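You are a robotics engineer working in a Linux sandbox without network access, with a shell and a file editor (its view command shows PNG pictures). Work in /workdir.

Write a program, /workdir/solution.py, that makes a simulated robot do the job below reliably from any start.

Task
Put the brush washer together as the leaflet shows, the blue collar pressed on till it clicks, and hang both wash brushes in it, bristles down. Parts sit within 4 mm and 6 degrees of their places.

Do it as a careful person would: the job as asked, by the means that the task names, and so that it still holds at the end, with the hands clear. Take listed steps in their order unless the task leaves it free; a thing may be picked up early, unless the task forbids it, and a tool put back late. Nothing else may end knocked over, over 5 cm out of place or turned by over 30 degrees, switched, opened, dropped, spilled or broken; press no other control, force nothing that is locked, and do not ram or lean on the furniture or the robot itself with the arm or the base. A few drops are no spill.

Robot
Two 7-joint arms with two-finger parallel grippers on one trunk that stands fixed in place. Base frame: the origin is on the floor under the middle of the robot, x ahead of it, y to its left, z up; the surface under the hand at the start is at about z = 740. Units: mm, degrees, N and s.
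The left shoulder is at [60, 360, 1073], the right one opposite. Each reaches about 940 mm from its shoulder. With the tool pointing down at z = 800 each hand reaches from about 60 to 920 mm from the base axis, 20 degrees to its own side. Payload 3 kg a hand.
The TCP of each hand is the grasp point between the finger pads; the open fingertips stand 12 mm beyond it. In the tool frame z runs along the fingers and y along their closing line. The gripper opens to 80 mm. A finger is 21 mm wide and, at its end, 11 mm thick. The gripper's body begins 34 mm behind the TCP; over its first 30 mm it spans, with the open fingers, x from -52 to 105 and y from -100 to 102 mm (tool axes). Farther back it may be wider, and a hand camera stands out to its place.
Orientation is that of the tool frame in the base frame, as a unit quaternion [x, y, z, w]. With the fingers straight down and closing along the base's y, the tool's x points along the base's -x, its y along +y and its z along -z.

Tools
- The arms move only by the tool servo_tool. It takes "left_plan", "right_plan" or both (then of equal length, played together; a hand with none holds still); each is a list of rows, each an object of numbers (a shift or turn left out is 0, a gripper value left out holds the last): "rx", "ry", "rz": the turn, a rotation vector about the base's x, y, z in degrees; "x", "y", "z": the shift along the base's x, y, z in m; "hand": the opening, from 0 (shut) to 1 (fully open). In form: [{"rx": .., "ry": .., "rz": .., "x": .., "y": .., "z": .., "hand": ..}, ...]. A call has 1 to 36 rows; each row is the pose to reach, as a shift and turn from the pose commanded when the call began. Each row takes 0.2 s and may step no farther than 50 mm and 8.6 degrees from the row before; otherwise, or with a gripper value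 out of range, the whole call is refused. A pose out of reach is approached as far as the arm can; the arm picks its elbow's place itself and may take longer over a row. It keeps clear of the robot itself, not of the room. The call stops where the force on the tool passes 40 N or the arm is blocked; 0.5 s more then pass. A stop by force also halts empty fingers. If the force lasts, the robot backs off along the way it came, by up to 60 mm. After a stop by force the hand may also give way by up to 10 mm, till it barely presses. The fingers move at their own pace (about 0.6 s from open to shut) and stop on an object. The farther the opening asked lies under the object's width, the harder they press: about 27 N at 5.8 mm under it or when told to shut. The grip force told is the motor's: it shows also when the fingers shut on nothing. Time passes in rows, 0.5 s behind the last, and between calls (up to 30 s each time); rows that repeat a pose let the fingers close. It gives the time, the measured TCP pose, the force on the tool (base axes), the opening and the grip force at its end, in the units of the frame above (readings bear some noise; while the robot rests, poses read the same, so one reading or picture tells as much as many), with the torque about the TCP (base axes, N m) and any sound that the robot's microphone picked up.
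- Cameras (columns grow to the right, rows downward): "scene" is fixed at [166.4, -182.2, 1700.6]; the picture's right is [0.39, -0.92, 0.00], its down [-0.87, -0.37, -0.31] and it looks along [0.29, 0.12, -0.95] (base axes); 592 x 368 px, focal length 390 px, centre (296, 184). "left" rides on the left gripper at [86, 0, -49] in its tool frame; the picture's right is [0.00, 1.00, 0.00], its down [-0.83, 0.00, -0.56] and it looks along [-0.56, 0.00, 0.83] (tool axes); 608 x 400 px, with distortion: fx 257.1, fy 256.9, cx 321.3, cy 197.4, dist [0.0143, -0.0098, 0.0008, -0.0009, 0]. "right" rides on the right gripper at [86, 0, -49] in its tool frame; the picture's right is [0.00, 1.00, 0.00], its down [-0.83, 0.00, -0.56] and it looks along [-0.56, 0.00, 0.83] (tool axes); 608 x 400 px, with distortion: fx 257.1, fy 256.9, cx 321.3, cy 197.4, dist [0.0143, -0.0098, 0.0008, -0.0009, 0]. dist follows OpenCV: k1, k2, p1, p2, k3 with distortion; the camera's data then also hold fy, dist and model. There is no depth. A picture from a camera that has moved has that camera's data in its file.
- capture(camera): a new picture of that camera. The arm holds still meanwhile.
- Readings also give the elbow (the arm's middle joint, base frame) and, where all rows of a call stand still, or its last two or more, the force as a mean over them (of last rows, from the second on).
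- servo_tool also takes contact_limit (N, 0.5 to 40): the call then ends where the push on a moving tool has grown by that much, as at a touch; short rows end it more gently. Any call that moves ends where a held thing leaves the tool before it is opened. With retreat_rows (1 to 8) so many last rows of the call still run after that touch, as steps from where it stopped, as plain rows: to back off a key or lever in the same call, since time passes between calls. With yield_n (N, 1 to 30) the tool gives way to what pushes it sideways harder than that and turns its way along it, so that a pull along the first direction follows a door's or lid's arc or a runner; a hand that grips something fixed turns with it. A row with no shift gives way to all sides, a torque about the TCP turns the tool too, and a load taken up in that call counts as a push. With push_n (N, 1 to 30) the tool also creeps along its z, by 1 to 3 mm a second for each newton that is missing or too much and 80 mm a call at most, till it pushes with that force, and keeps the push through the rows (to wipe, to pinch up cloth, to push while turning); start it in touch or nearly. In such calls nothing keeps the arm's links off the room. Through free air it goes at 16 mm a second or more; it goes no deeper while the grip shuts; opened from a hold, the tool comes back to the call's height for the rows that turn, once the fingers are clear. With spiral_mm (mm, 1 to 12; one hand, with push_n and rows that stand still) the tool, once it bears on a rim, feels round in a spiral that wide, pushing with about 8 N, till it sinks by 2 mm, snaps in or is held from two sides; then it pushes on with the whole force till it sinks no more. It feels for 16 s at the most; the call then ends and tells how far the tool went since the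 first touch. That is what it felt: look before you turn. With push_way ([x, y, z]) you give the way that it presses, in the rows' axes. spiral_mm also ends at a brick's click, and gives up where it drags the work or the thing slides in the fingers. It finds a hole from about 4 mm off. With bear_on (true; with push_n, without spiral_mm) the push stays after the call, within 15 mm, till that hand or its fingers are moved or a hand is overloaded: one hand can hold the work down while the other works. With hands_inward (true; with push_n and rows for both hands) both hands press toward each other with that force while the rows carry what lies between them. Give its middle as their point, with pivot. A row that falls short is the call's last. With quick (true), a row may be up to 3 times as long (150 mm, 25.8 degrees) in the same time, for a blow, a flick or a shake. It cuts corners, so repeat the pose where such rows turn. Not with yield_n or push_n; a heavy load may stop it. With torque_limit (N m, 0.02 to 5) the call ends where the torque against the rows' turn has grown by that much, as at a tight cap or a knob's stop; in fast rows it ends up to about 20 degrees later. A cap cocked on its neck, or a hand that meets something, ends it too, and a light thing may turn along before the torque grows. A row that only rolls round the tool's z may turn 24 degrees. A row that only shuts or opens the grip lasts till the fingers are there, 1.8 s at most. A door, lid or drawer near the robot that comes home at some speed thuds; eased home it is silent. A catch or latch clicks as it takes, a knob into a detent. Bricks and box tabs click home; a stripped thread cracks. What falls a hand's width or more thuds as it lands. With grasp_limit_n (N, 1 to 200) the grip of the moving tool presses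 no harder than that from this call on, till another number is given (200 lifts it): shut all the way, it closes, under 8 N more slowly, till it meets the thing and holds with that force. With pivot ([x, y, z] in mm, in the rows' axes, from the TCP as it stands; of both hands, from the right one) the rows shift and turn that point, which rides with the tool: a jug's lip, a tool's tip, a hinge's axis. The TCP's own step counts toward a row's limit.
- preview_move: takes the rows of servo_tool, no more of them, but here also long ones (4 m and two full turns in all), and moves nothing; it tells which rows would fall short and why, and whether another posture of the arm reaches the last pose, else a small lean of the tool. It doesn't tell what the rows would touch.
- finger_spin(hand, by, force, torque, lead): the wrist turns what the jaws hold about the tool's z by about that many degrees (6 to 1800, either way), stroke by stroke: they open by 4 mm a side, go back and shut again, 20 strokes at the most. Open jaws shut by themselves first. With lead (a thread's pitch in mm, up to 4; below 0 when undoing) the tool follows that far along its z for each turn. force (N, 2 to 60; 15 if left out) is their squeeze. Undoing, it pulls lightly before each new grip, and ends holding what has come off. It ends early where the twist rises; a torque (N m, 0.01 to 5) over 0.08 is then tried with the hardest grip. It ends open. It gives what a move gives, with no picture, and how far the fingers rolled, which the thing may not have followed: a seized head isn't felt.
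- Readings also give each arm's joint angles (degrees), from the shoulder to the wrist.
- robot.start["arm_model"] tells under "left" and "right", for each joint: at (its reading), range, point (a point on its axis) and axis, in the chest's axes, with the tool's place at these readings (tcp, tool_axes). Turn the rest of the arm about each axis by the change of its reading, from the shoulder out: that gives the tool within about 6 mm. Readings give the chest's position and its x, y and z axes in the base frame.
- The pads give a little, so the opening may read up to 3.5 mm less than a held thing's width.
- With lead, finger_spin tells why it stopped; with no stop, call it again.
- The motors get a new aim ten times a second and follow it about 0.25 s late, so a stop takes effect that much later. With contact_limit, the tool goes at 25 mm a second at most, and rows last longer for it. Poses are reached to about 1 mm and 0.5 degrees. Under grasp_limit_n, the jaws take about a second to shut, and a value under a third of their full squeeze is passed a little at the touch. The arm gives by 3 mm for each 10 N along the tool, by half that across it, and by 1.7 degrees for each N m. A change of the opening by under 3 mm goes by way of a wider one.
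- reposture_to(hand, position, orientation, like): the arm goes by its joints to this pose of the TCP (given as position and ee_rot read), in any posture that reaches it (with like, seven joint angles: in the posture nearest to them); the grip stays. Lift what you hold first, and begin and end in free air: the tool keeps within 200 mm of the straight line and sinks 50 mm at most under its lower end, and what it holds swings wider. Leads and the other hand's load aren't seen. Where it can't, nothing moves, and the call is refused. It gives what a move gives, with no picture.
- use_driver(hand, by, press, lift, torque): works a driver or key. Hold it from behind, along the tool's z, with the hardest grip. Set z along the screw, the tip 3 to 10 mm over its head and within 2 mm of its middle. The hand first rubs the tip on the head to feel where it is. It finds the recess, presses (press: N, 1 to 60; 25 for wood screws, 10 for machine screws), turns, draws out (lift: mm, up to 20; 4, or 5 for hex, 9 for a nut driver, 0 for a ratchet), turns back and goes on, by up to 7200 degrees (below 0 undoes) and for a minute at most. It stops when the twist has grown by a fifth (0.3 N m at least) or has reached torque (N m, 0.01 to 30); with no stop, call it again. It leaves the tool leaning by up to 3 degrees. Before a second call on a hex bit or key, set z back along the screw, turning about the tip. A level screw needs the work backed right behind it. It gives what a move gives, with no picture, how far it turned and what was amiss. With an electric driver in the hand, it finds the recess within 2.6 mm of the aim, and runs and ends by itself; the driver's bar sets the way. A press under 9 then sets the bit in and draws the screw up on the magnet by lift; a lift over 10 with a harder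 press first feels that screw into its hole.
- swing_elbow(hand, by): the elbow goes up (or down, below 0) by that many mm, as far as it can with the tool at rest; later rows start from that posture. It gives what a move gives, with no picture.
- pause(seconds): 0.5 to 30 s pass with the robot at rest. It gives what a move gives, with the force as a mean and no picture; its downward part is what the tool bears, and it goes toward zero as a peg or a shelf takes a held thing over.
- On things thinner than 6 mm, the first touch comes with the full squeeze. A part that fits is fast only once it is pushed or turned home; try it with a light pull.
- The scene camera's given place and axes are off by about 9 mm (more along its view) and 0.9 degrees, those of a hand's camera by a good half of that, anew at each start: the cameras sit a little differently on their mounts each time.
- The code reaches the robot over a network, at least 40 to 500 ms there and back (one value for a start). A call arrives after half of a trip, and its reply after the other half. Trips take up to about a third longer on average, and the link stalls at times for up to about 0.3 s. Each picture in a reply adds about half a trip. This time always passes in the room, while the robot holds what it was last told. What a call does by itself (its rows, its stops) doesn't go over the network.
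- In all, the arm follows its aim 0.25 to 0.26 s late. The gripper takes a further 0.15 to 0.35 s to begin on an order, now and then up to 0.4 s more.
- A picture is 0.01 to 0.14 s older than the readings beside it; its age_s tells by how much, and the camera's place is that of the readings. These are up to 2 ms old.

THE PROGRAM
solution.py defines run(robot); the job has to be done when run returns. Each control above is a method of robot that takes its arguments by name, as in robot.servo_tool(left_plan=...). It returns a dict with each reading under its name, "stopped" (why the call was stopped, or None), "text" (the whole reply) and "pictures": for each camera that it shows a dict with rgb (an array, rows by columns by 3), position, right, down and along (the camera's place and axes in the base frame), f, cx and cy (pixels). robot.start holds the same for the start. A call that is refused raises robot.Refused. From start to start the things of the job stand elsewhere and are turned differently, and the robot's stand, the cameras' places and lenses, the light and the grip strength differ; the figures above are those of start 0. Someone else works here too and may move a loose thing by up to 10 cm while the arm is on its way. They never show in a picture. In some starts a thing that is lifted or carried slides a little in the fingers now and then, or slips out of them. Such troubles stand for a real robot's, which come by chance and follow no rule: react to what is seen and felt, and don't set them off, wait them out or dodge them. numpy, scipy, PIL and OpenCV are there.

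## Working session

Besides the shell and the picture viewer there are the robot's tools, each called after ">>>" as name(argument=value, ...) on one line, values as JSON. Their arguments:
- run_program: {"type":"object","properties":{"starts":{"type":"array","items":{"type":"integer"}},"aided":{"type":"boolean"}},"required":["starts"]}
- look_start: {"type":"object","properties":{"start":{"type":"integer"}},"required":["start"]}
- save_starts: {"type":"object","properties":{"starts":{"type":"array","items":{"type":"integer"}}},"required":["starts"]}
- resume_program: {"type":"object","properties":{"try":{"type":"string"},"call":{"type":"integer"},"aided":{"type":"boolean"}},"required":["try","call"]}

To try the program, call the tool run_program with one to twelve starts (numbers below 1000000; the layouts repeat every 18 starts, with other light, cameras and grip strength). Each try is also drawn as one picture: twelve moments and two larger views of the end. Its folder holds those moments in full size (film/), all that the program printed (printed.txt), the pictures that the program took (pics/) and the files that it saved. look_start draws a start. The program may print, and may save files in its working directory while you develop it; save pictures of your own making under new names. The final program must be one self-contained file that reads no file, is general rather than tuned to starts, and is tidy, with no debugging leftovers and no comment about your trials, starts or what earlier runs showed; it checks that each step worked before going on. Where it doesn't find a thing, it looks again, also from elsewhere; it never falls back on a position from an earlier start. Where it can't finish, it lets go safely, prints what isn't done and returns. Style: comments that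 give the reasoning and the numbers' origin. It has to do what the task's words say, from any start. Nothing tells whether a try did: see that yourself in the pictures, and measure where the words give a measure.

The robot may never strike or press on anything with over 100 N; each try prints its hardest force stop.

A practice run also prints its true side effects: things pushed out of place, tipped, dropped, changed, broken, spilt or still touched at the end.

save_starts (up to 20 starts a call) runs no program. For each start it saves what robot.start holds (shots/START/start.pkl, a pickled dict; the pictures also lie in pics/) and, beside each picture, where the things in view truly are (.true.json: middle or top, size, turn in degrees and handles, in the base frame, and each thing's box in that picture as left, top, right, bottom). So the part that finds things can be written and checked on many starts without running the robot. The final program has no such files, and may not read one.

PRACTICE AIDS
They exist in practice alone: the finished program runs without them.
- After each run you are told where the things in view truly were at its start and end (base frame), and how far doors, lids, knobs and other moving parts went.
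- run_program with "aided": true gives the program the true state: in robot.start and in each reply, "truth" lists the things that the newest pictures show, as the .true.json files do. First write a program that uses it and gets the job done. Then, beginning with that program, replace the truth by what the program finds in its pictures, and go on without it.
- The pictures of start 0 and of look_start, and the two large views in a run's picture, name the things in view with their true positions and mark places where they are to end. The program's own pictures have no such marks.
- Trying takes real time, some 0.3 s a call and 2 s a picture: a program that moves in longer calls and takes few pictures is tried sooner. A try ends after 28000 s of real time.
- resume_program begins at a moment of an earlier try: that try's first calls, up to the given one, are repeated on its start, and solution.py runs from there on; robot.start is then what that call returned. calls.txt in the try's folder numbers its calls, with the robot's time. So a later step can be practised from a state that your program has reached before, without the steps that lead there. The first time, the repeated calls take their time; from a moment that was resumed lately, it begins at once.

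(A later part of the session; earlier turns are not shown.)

View /workdir/dev/mont0.png

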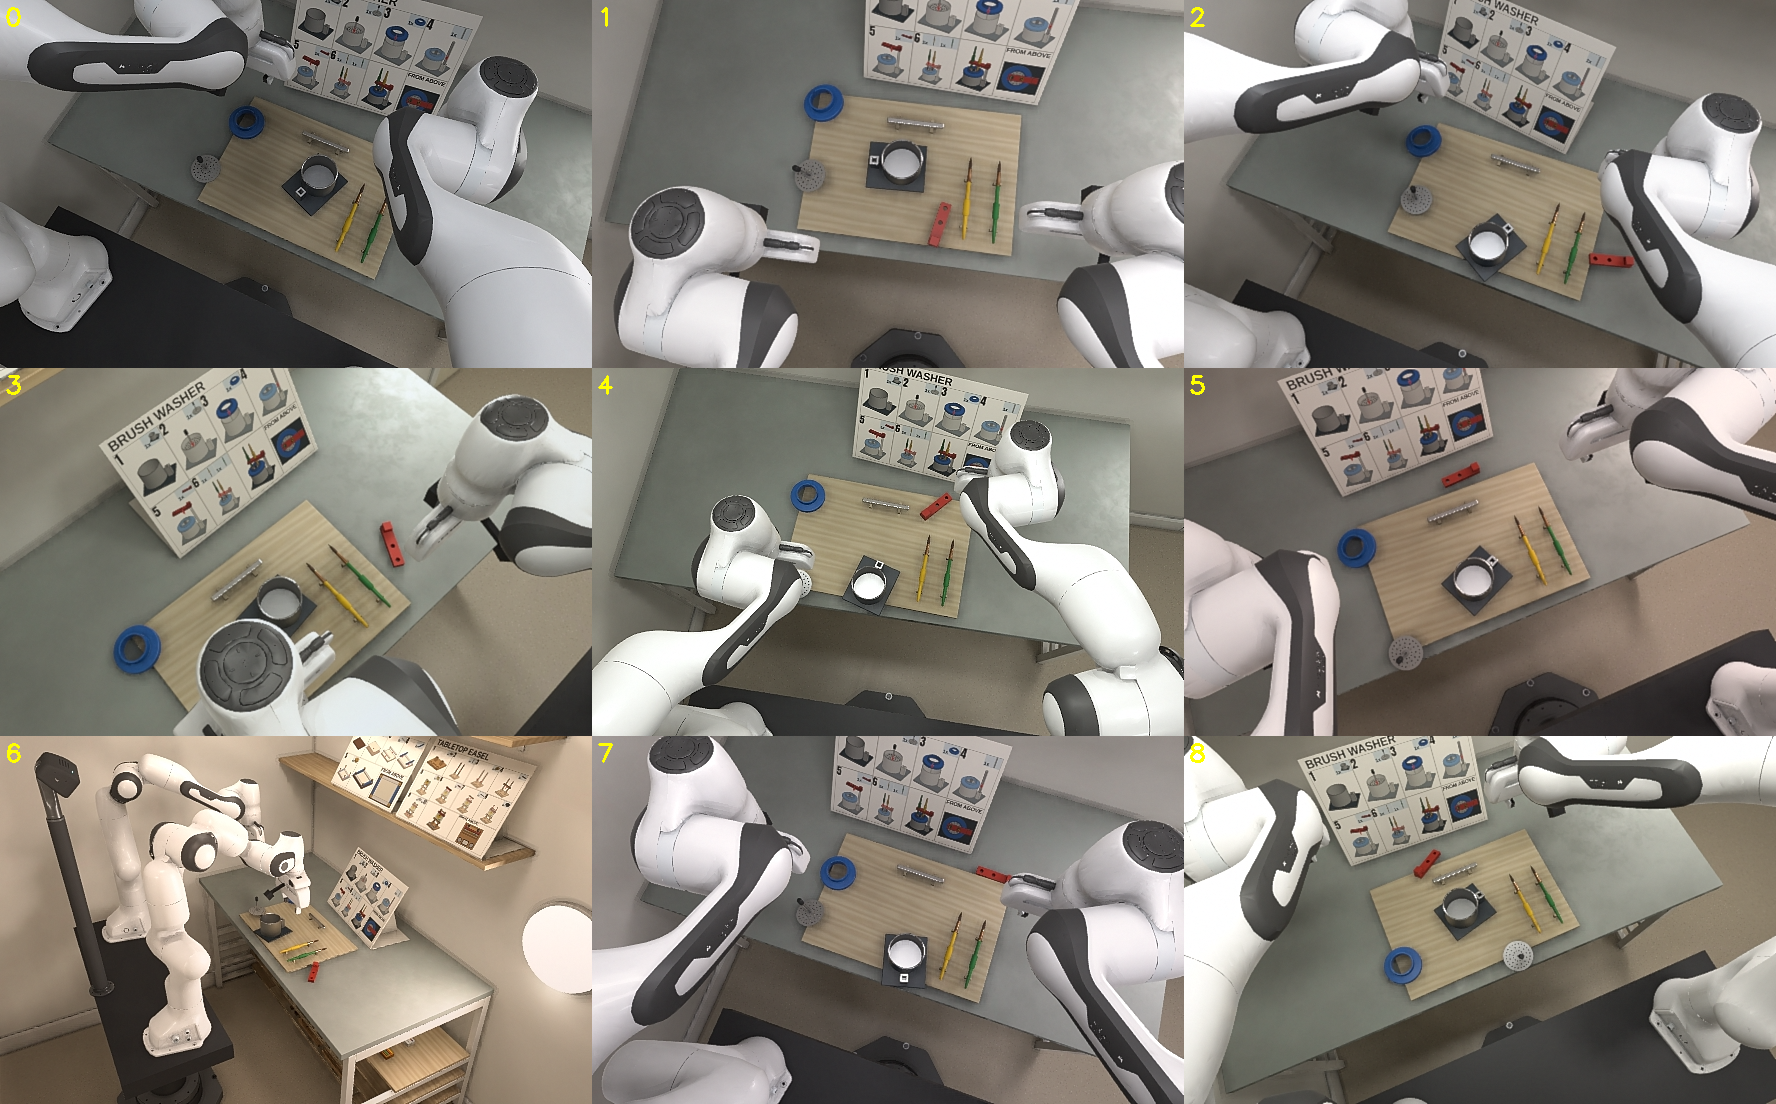

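View /workdir/dev/mont1.png

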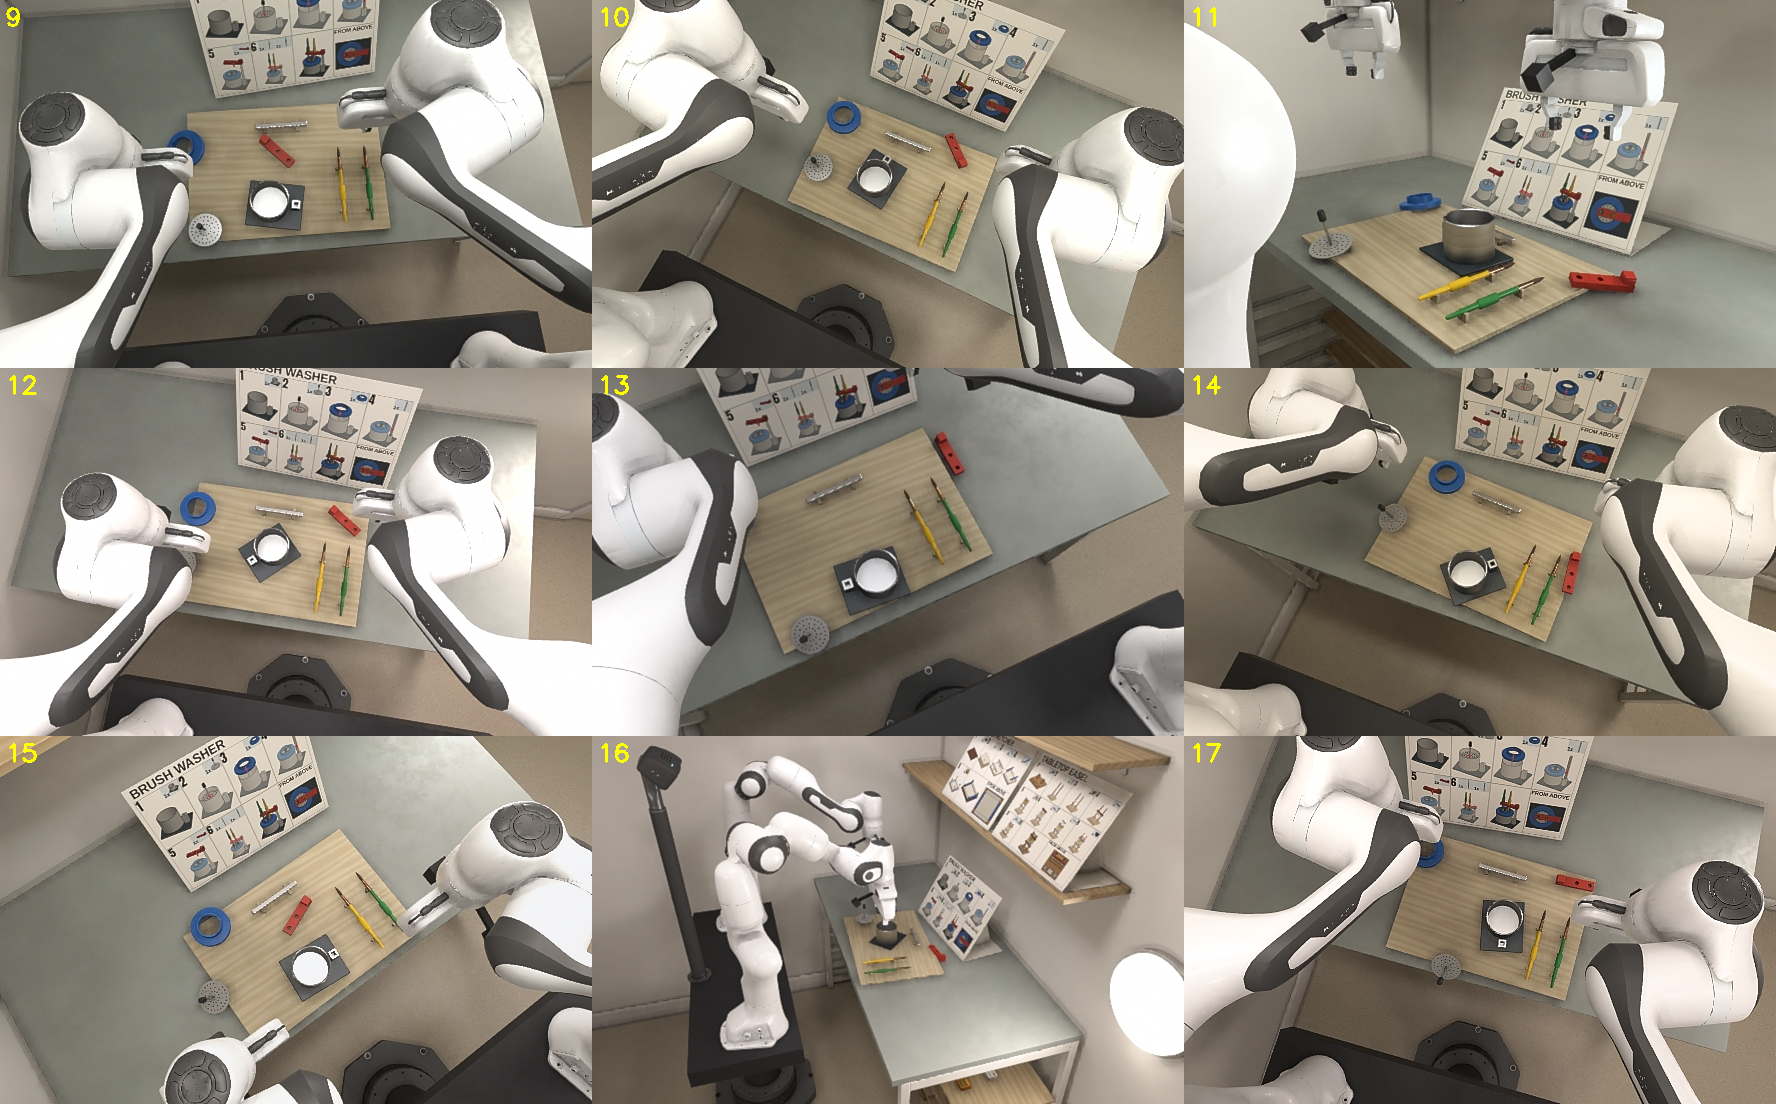

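```bash
cd /workdir; cat > dev/lib0.py <<'E'
import numpy as np, cv2, pickle, json
from scipy.spatial.transform import Rotation as Rot
def unit(v): v=np.asarray(v,float); return v/np.linalg.norm(v)
CAM_P=np.array([86.,0,-49]); CAM_R=np.array([[0,1,0],[-0.8269,0,-0.5623],[-0.5623,0,0.8269]]).T
class Arm:
    def __init__(s,robot,h):
        s.r=robot; s.h=h; s.read(robot.start); s.cp=s.p.copy(); s.cR=s.R.copy()
    def read(s,d):
        s.d=d; s.p=np.array(d[s.h+'_position'],float); s.R=Rot.from_quat(d[s.h+'_ee_rot']).as_matrix()
    def go(s,p,R=None,hand=None,step=45,astep=8,**kw):
        R=s.cR if R is None else R; p=np.array(p,float)
        while True:
            dp=p-s.cp; rv=Rot.from_matrix(R@s.cR.T).as_rotvec(degrees=True)
            n=max(1,int(np.ceil(max(np.linalg.norm(dp)/step,np.linalg.norm(rv)/astep))))
            m=min(n,36); rows=[]
            for i in range(1,m+1):
                a=dp*i/n/1000; b=rv*i/n
                row=dict(x=a[0],y=a[1],z=a[2],rx=b[0],ry=b[1],rz=b[2])
                if hand is not None: row['hand']=hand
                rows.append(row)
            d=s.r.servo_tool(**{s.h+'_plan':rows},**kw); s.read(d)
            s.cp=s.cp+dp*m/n; s.cR=Rot.from_rotvec(rv*m/n,degrees=True).as_matrix()@s.cR
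            e=np.linalg.norm(s.p-s.cp)
            if d['stopped'] or e>4:
                print('go',s.h,'stopped',d['stopped'],'err',e, d['text'][:300]); s.cp=s.p.copy(); s.cR=s.R.copy(); return d
            if m==n: return d
    def look(s,target,along,dist,right):
        along=unit(along); right=unit(np.array(right)-along*np.dot(right,along)); down=np.cross(along,right)
        R=np.c_[right,down,along]@CAM_R.T; u,_,vt=np.linalg.svd(R); R=u@vt
        c=np.array(target)-along*dist
        return c-R@CAM_P,R
def Rz(a): return Rot.from_euler('z',a,degrees=True).as_matrix()
DOWN=np.diag([-1.,1,-1])
E
cat dev/lib0.py - > solution.py <<'E'
def run(robot):
    print(robot.start.get('truth'))
    L=Arm(robot,'left'); R=Arm(robot,'right')
    L.go([450,400,1100])
    n=np.array([np.cos(np.radians(5)),np.sin(np.radians(5)),0]); t=np.array([-n[1],n[0],0])
    c=np.array([795,-85,873.])
    al=n*0.8+np.array([0,0,-0.6])
    for dy,dz,dist in [(0,0,260),(-110,45,170),(-110,-50,170),(0,-50,170),(110,-50,170),(110,45,170)]:
        p,Rm=R.look(c+t*dy+np.array([dz*0.45,0,dz]),al,dist,t)
        print(p)
        d=R.go(p,Rm,hand=1)
        print(d['text'], list(d['pictures']))
        d=robot.capture(camera='right')
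    print(d['text'],d.keys())
E
```

```text
(no output)
```

>>> run_program(starts=[0], aided=true)

```text
start 0: the program ran to its end; ended at 12 s after 13 calls; force stops 0; side effects: none; picture: runs/003_start0/film.png
truly, at the start (base frame, mm): washer pot middle [480.0, -82.0, 789.0], turned 158.0 degrees; scrub sieve middle [403.0, 193.0, 783.0], turned -23.0 degrees; square post middle [595.0, -62.0, 764.0], turned 101.0 degrees; brush hanger middle [627.0, -254.0, 764.0], turned -46.0 degrees; green wash brush middle [435.0, -262.0, 765.0], turned -90.0 degrees; yellow wash brush middle [435.0, -197.0, 765.0], turned -90.0 degrees; splash collar middle [566.0, 155.0, 763.0], turned -107.0 degrees; brush washer board middle [485.0, -66.0, 753.0], turned -90.0 degrees; brush washer leaflet middle [832.0, -85.0, 873.0], turned -85.0 degrees
truly, at the end (base frame, mm): washer pot middle [480.0, -82.0, 789.0], turned 158.0 degrees; scrub sieve middle [403.0, 193.0, 783.0], turned -23.0 degrees; square post middle [595.0, -62.0, 764.0], turned 101.0 degrees; brush hanger middle [627.0, -254.0, 764.0], turned -46.0 degrees; green wash brush middle [435.0, -262.0, 765.0], turned -90.0 degrees; yellow wash brush middle [435.0, -197.0, 765.0], turned -90.0 degrees; splash collar middle [566.0, 155.0, 763.0], turned -107.0 degrees; brush washer leaflet middle [832.0, -85.0, 873.0], turned -85.0 degrees; brush washer board middle [485.0, -66.0, 753.0], turned -90.0 degrees
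0, 1.0]] []
[733.88731318 -88.37817236 906.52251094]
clock: 8.6
left_position: [450.4, 401.6, 1099.7]
left_ee_rot: [-0.001, 1.0, 0.0, 0.0]
left_force: [0.1, -1.1, 0.2]
left_torque: [0.0, -0.01, 0.0]
left_finger_gap: 79.8
left_grasp_force: 0.1
left_joint angles: [6.4, -29.3, -11.2, 143.0, -6.0, 65.9, -0.9]
left_elbow: [-20.2, 384.7, 1388.7]
right_position: [735.4, -89.3, 905.5]
right_ee_rot: [-0.041, 0.986, 0.005, 0.164]
right_force: [-0.3, 0.2, -0.4]
right_torque: [0.0, 0.08, -0.04]
right_finger_gap: 79.8
right_grasp_force: 0.1
right_joint angles: [18.2, 35.1, 4.3, 99.1, -16.7, 28.8, 30.0]
right_elbow: [296.7, -275.4, 1283.6]
right joints allow a turn about the tool's z of: [130.0, -260.0]
chest position: [-0.0, -0.2, 1072.9]
chest axes: [[1.0, 0.0001, 0.0001], [-0.0001, 1.0, 0.0002], [-0.0001, -0.0002, 1.0]] []
[724.30018148  21.20324443 906.52251094]
clock: 10.0
left_position: [450.7, 401.5, 1099.6]
left_ee_rot: [0.0, 1.0, 0.0, 0.0]
left_force: [-0.8, -0.4, 0.7]
left_torque: [-0.05, 0.01, 0.0]
left_finger_gap: 79.8
left_grasp_force: 0.0
left_joint angles: [6.4, -29.3, -11.2, 143.0, -6.0, 65.9, -0.9]
left_elbow: [-20.2, 384.7, 1388.7]
right_position: [727.1, 21.5, 905.2]
right_ee_rot: [-0.041, 0.986, 0.005, 0.163]
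right_force: [0.1, -0.9, -0.5]
right_torque: [0.06, 0.03, 0.04]
right_finger_gap: 79.8
right_grasp_force: 0.0
right_joint angles: [27.8, 42.2, 3.5, 86.0, -18.0, 36.1, 38.4]
right_elbow: [299.9, -227.2, 1252.3]
right joints allow a turn about the tool's z of: [110.0, -270.0]
chest position: [0.2, -0.2, 1072.9]
chest axes: [[1.0, 0.0, -0.0001], [0.0, 1.0, 0.0001], [0.0001, -0.0001, 1.0]] []
[ 767.05018148   21.20324443 1001.52251094]
clock: 11.4
left_position: [450.8, 401.6, 1099.5]
left_ee_rot: [0.0, 1.0, 0.0, 0.0]
left_force: [0.1, 0.1, 0.1]
left_torque: [-0.01, 0.0, 0.01]
left_finger_gap: 79.8
left_grasp_force: 0.0
left_joint angles: [6.4, -29.3, -11.2, 143.0, -6.0, 65.9, -0.9]
left_elbow: [-20.2, 384.7, 1388.7]
right_position: [767.9, 22.1, 1001.2]
right_ee_rot: [-0.042, 0.986, 0.006, 0.162]
right_force: [-0.8, 0.4, -0.4]
right_torque: [-0.05, 0.05, -0.04]
right_finger_gap: 79.8
right_grasp_force: 0.0
right_joint angles: [26.1, 42.8, 5.2, 70.6, -14.6, 50.4, 32.2]
right_elbow: [305.0, -231.6, 1248.2]
right joints allow a turn about the tool's z of: [100.0, -250.0]
chest position: [0.2, 0.1, 1072.9]
chest axes: [[1.0, 0.0, -0.0001], [0.0, 1.0, -0.0001], [0.0001, 0.0001, 1.0]] []
taken dict_keys(['stopped', 'text', 'taken', 'truth', 'pictures'])
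```

```bash
cd /workdir; ls -R runs/003_start0; cat runs/003_start0/calls.txt; cat > dev/m.py <<'E'
import sys, cv2, numpy as np
# usage: m.py out cols scale rot files...
out,cols,sc,rot=sys.argv[1],int(sys.argv[2]),float(sys.argv[3]),int(sys.argv[4])
ims=[cv2.imread(f) for f in sys.argv[5:]]
if rot: ims=[i[::-1,::-1] for i in ims]
ims=[cv2.resize(i,None,fx=sc,fy=sc,interpolation=cv2.INTER_CUBIC if sc>1 else cv2.INTER_AREA) for i in ims]
for i,f in zip(ims,sys.argv[5:]): cv2.putText(i,f.split('/')[-1][:-4],(3,14),0,0.5,(0,255,255),1)
H=max(i.shape[0] for i in ims); W=max(i.shape[1] for i in ims)
ims=[cv2.copyMakeBorder(i,0,H-i.shape[0],0,W-i.shape[1],0) for i in ims]
while len(ims)%cols: ims.append(np.zeros_like(ims[0]))
cv2.imwrite(out,np.vstack([np.hstack(ims[i:i+cols]) for i in range(0,len(ims),cols)]))
E
python3 dev/m.py dev/v.png 2 1.5 1 $(ls runs/003_start0/pics/*right.png | tail -6)
```

```text
runs/003_start0:
calls.txt
film
film.png
pics
printed.txt
solution.py

runs/003_start0/film:
00_0s.png
01_0s.png
02_6s.png
03_6s.png
04_6s.png
05_6s.png
06_11s.png
07_11s.png
08_11s.png
09_11s.png
10_12s.png
11_12s.png

runs/003_start0/pics:
000_left.json
000_left.png
000_right.json
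000_right.png
000_scene.json
000_scene.png
003_right.json
003_right.png
006_right.json
006_right.png
008_right.json
008_right.png
010_right.json
010_right.png
012_right.json
012_right.png
015_right.json
015_right.png
1 2.2 s servo_tool
2 4.0 s servo_tool
3 4.1 s capture
4 5.7 s servo_tool
5 5.9 s capture
6 7.3 s servo_tool
7 7.4 s capture
8 8.6 s servo_tool
9 8.8 s capture
10 10.0 s servo_tool
11 10.1 s capture
12 11.4 s servo_tool
13 11.5 s capture
```

View /workdir/dev/v.png

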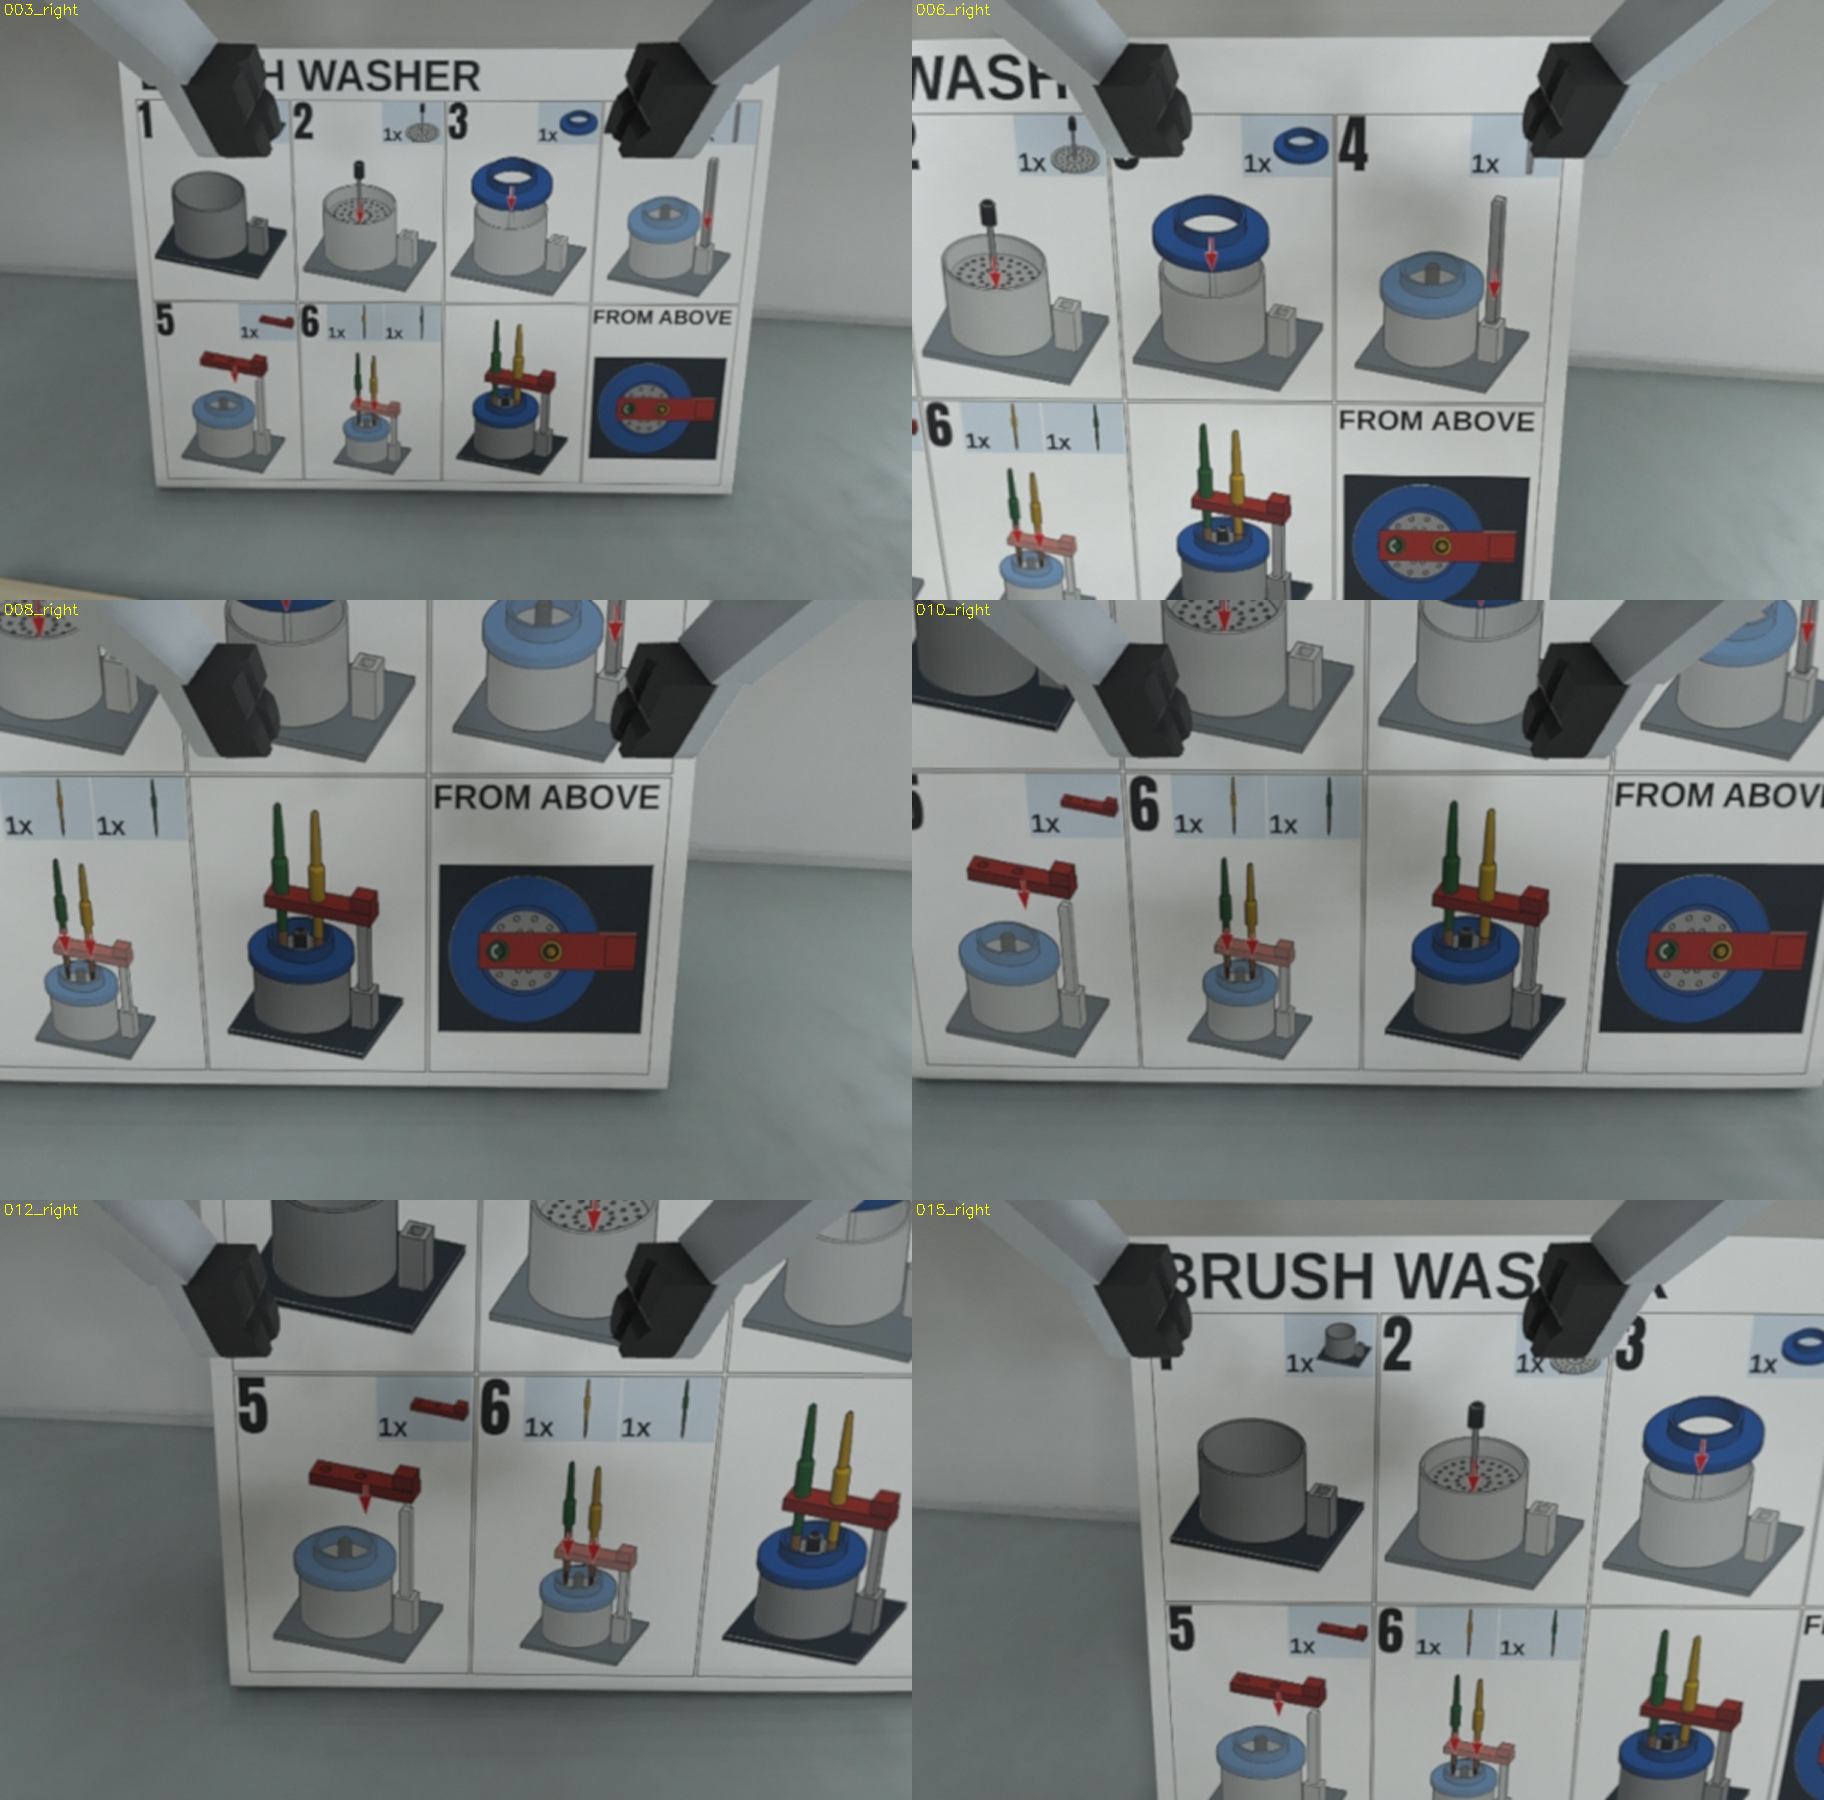

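```bash
cd /workdir; cat dev/lib0.py - > solution.py <<'E'
def run(robot):
    T={t['name']:t for t in robot.start['truth']}
    L=Arm(robot,'left'); R=Arm(robot,'right')
    L.go([450,450,1100])
    def views(A,c,dist,yaws,tilts=(0,)):
        for y,ti in yaws:
            Rm=Rz(y)@Rot.from_euler('y',ti,degrees=True).as_matrix()@DOWN
            al=Rm@CAM_R[:,2]
            p=np.array(c)-al*dist-Rm@CAM_P
            print(c,y,ti,p.round())
            A.go(p,Rm,hand=1); robot.capture(camera=A.h)
    def up(A):
        A.go([A.cp[0],A.cp[1],950])
    views(R,T['washer pot']['centre'],190,[(0,0),(0,34),(60,0),(-60,0),(-90,-15)]); up(R)
    views(R,T['brush hanger']['centre'],140,[(0,0),(-46,34),(44,0),(-46,0),(-130,-15)]); up(R)
    views(R,T['square post']['centre'],170,[(90,0),(90,34),(-90,0)]); up(R)
    views(R,[435,-230,765],160,[(90,34),(90,0),(0,0),(-90,-15)]); up(R)
    R.go([450,-450,1100],DOWN)
    L.go([450,200,1000])
    views(L,T['scrub sieve']['centre'],170,[(0,0),(0,34),(-90,-10),(90,0)]); up(L)
    views(L,T['splash collar']['centre'],150,[(0,0),(0,34),(-90,-15),(90,0)]); up(L)
E
```

```text
(no output)
```

>>> run_program(starts=[0], aided=true)

```text
start 0: the program ran to its end; ended at 86 s after 59 calls; force stops 0; side effects: none; picture: runs/004_start0/film.png
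truly, at the start (base frame, mm): washer pot middle [480.0, -82.0, 789.0], turned 158.0 degrees; scrub sieve middle [403.0, 193.0, 783.0], turned -23.0 degrees; square post middle [595.0, -62.0, 764.0], turned 101.0 degrees; brush hanger middle [627.0, -254.0, 764.0], turned -46.0 degrees; green wash brush middle [435.0, -262.0, 765.0], turned -90.0 degrees; yellow wash brush middle [435.0, -197.0, 765.0], turned -90.0 degrees; splash collar middle [566.0, 155.0, 763.0], turned -107.0 degrees; brush washer board middle [485.0, -66.0, 753.0], turned -90.0 degrees; brush washer leaflet middle [832.0, -85.0, 873.0], turned -85.0 degrees
truly, at the end (base frame, mm): washer pot middle [480.0, -82.0, 789.0], turned 158.0 degrees; scrub sieve middle [403.0, 193.0, 783.0], turned -23.0 degrees; square post middle [595.0, -62.0, 764.0], turned 101.0 degrees; brush hanger middle [627.0, -254.0, 764.0], turned -46.0 degrees; green wash brush middle [435.0, -262.0, 765.0], turned -90.0 degrees; yellow wash brush middle [435.0, -197.0, 765.0], turned -90.0 degrees; splash collar middle [566.0, 155.0, 763.0], turned -107.0 degrees; brush washer board middle [485.0, -66.0, 753.0], turned -90.0 degrees; brush washer leaflet middle [832.0, -85.0, 873.0], turned -85.0 degrees
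[480.0, -82.0, 789.0] 0 0 [459. -82. 897.]
[480.0, -82.0, 789.0] 0 34 [523. -82. 890.]
[480.0, -82.0, 789.0] 60 0 [ 470. -100.  897.]
[480.0, -82.0, 789.0] -60 0 [470. -64. 897.]
[480.0, -82.0, 789.0] -90 -15 [480. -34. 888.]
[627.0, -254.0, 764.0] 0 0 [ 634. -254.  831.]
[627.0, -254.0, 764.0] -46 34 [ 657. -285.  815.]
[627.0, -254.0, 764.0] 44 0 [ 632. -249.  831.]
[627.0, -254.0, 764.0] -46 0 [ 632. -259.  831.]
[627.0, -254.0, 764.0] -130 -15 [ 634. -246.  830.]
[595.0, -62.0, 764.0] 90 0 [595. -72. 856.]
go right stopped None err 177.91972968167414 clock: 33.4
left_position: [450.2, 449.8, 1098.9]
left_ee_rot: [-0.001, 1.0, 0.0, 0.0]
left_force: [0.5, -0.1, -0.3]
left_torque: [-0.01, 0.03, -0.01]
left_finger_gap: 79.8
left_grasp_force: 0.0
left_joint angles: [3.5, -28.2, -14.8, 141.9, -7.6, 65.7, -6.4]
left_elbow: [-16.8, 387.4, 1390.2]
right_
[595.0, -62.0, 764.0] 90 34 [595. -19. 845.]
go right stopped None err 229.71079559107721 clock: 34.3
left_position: [450.4, 449.5, 1098.9]
left_ee_rot: [0.0, 1.0, 0.0, 0.0]
left_force: [-0.2, 0.6, -0.2]
left_torque: [0.0, -0.03, 0.0]
left_finger_gap: 79.8
left_grasp_force: 0.0
left_joint angles: [3.5, -28.2, -14.8, 141.8, -7.6, 65.7, -6.4]
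left_elbow: [-19.0, 386.0, 1388.1]
right_positi
[595.0, -62.0, 764.0] -90 0 [595. -52. 856.]
[435, -230, 765] 90 34 [ 435. -187.  836.]
[435, -230, 765] 90 0 [ 435. -234.  848.]
[435, -230, 765] 0 0 [ 431. -230.  848.]
[435, -230, 765] -90 -15 [ 435. -205.  844.]
[403.0, 193.0, 783.0] 0 0 [393. 193. 875.]
[403.0, 193.0, 783.0] 0 34 [446. 193. 864.]
[403.0, 193.0, 783.0] -90 -10 [403. 218. 872.]
[403.0, 193.0, 783.0] 90 0 [403. 183. 875.]
[566.0, 155.0, 763.0] 0 0 [568. 155. 838.]
[566.0, 155.0, 763.0] 0 34 [609. 155. 824.]
[566.0, 155.0, 763.0] -90 -15 [566. 173. 836.]
[566.0, 155.0, 763.0] 90 0 [566. 157. 838.]
```

```bash
cd /workdir; F=($(ls runs/004_start0/pics/*.png | tail -n +4)); echo ${#F[@]}; python3 dev/m.py dev/v.png 2 1.4 1 ${F[@]:0:5}; python3 dev/m.py dev/v2.png 2 1.4 1 ${F[@]:5:5} ${F[@]:12:1};  python3 dev/m.py dev/v3.png 2 1.4 1 ${F[@]:13:4}; python3 dev/m.py dev/v4.png 3 1.1 1 ${F[@]:17:8}
```

```text
25
```

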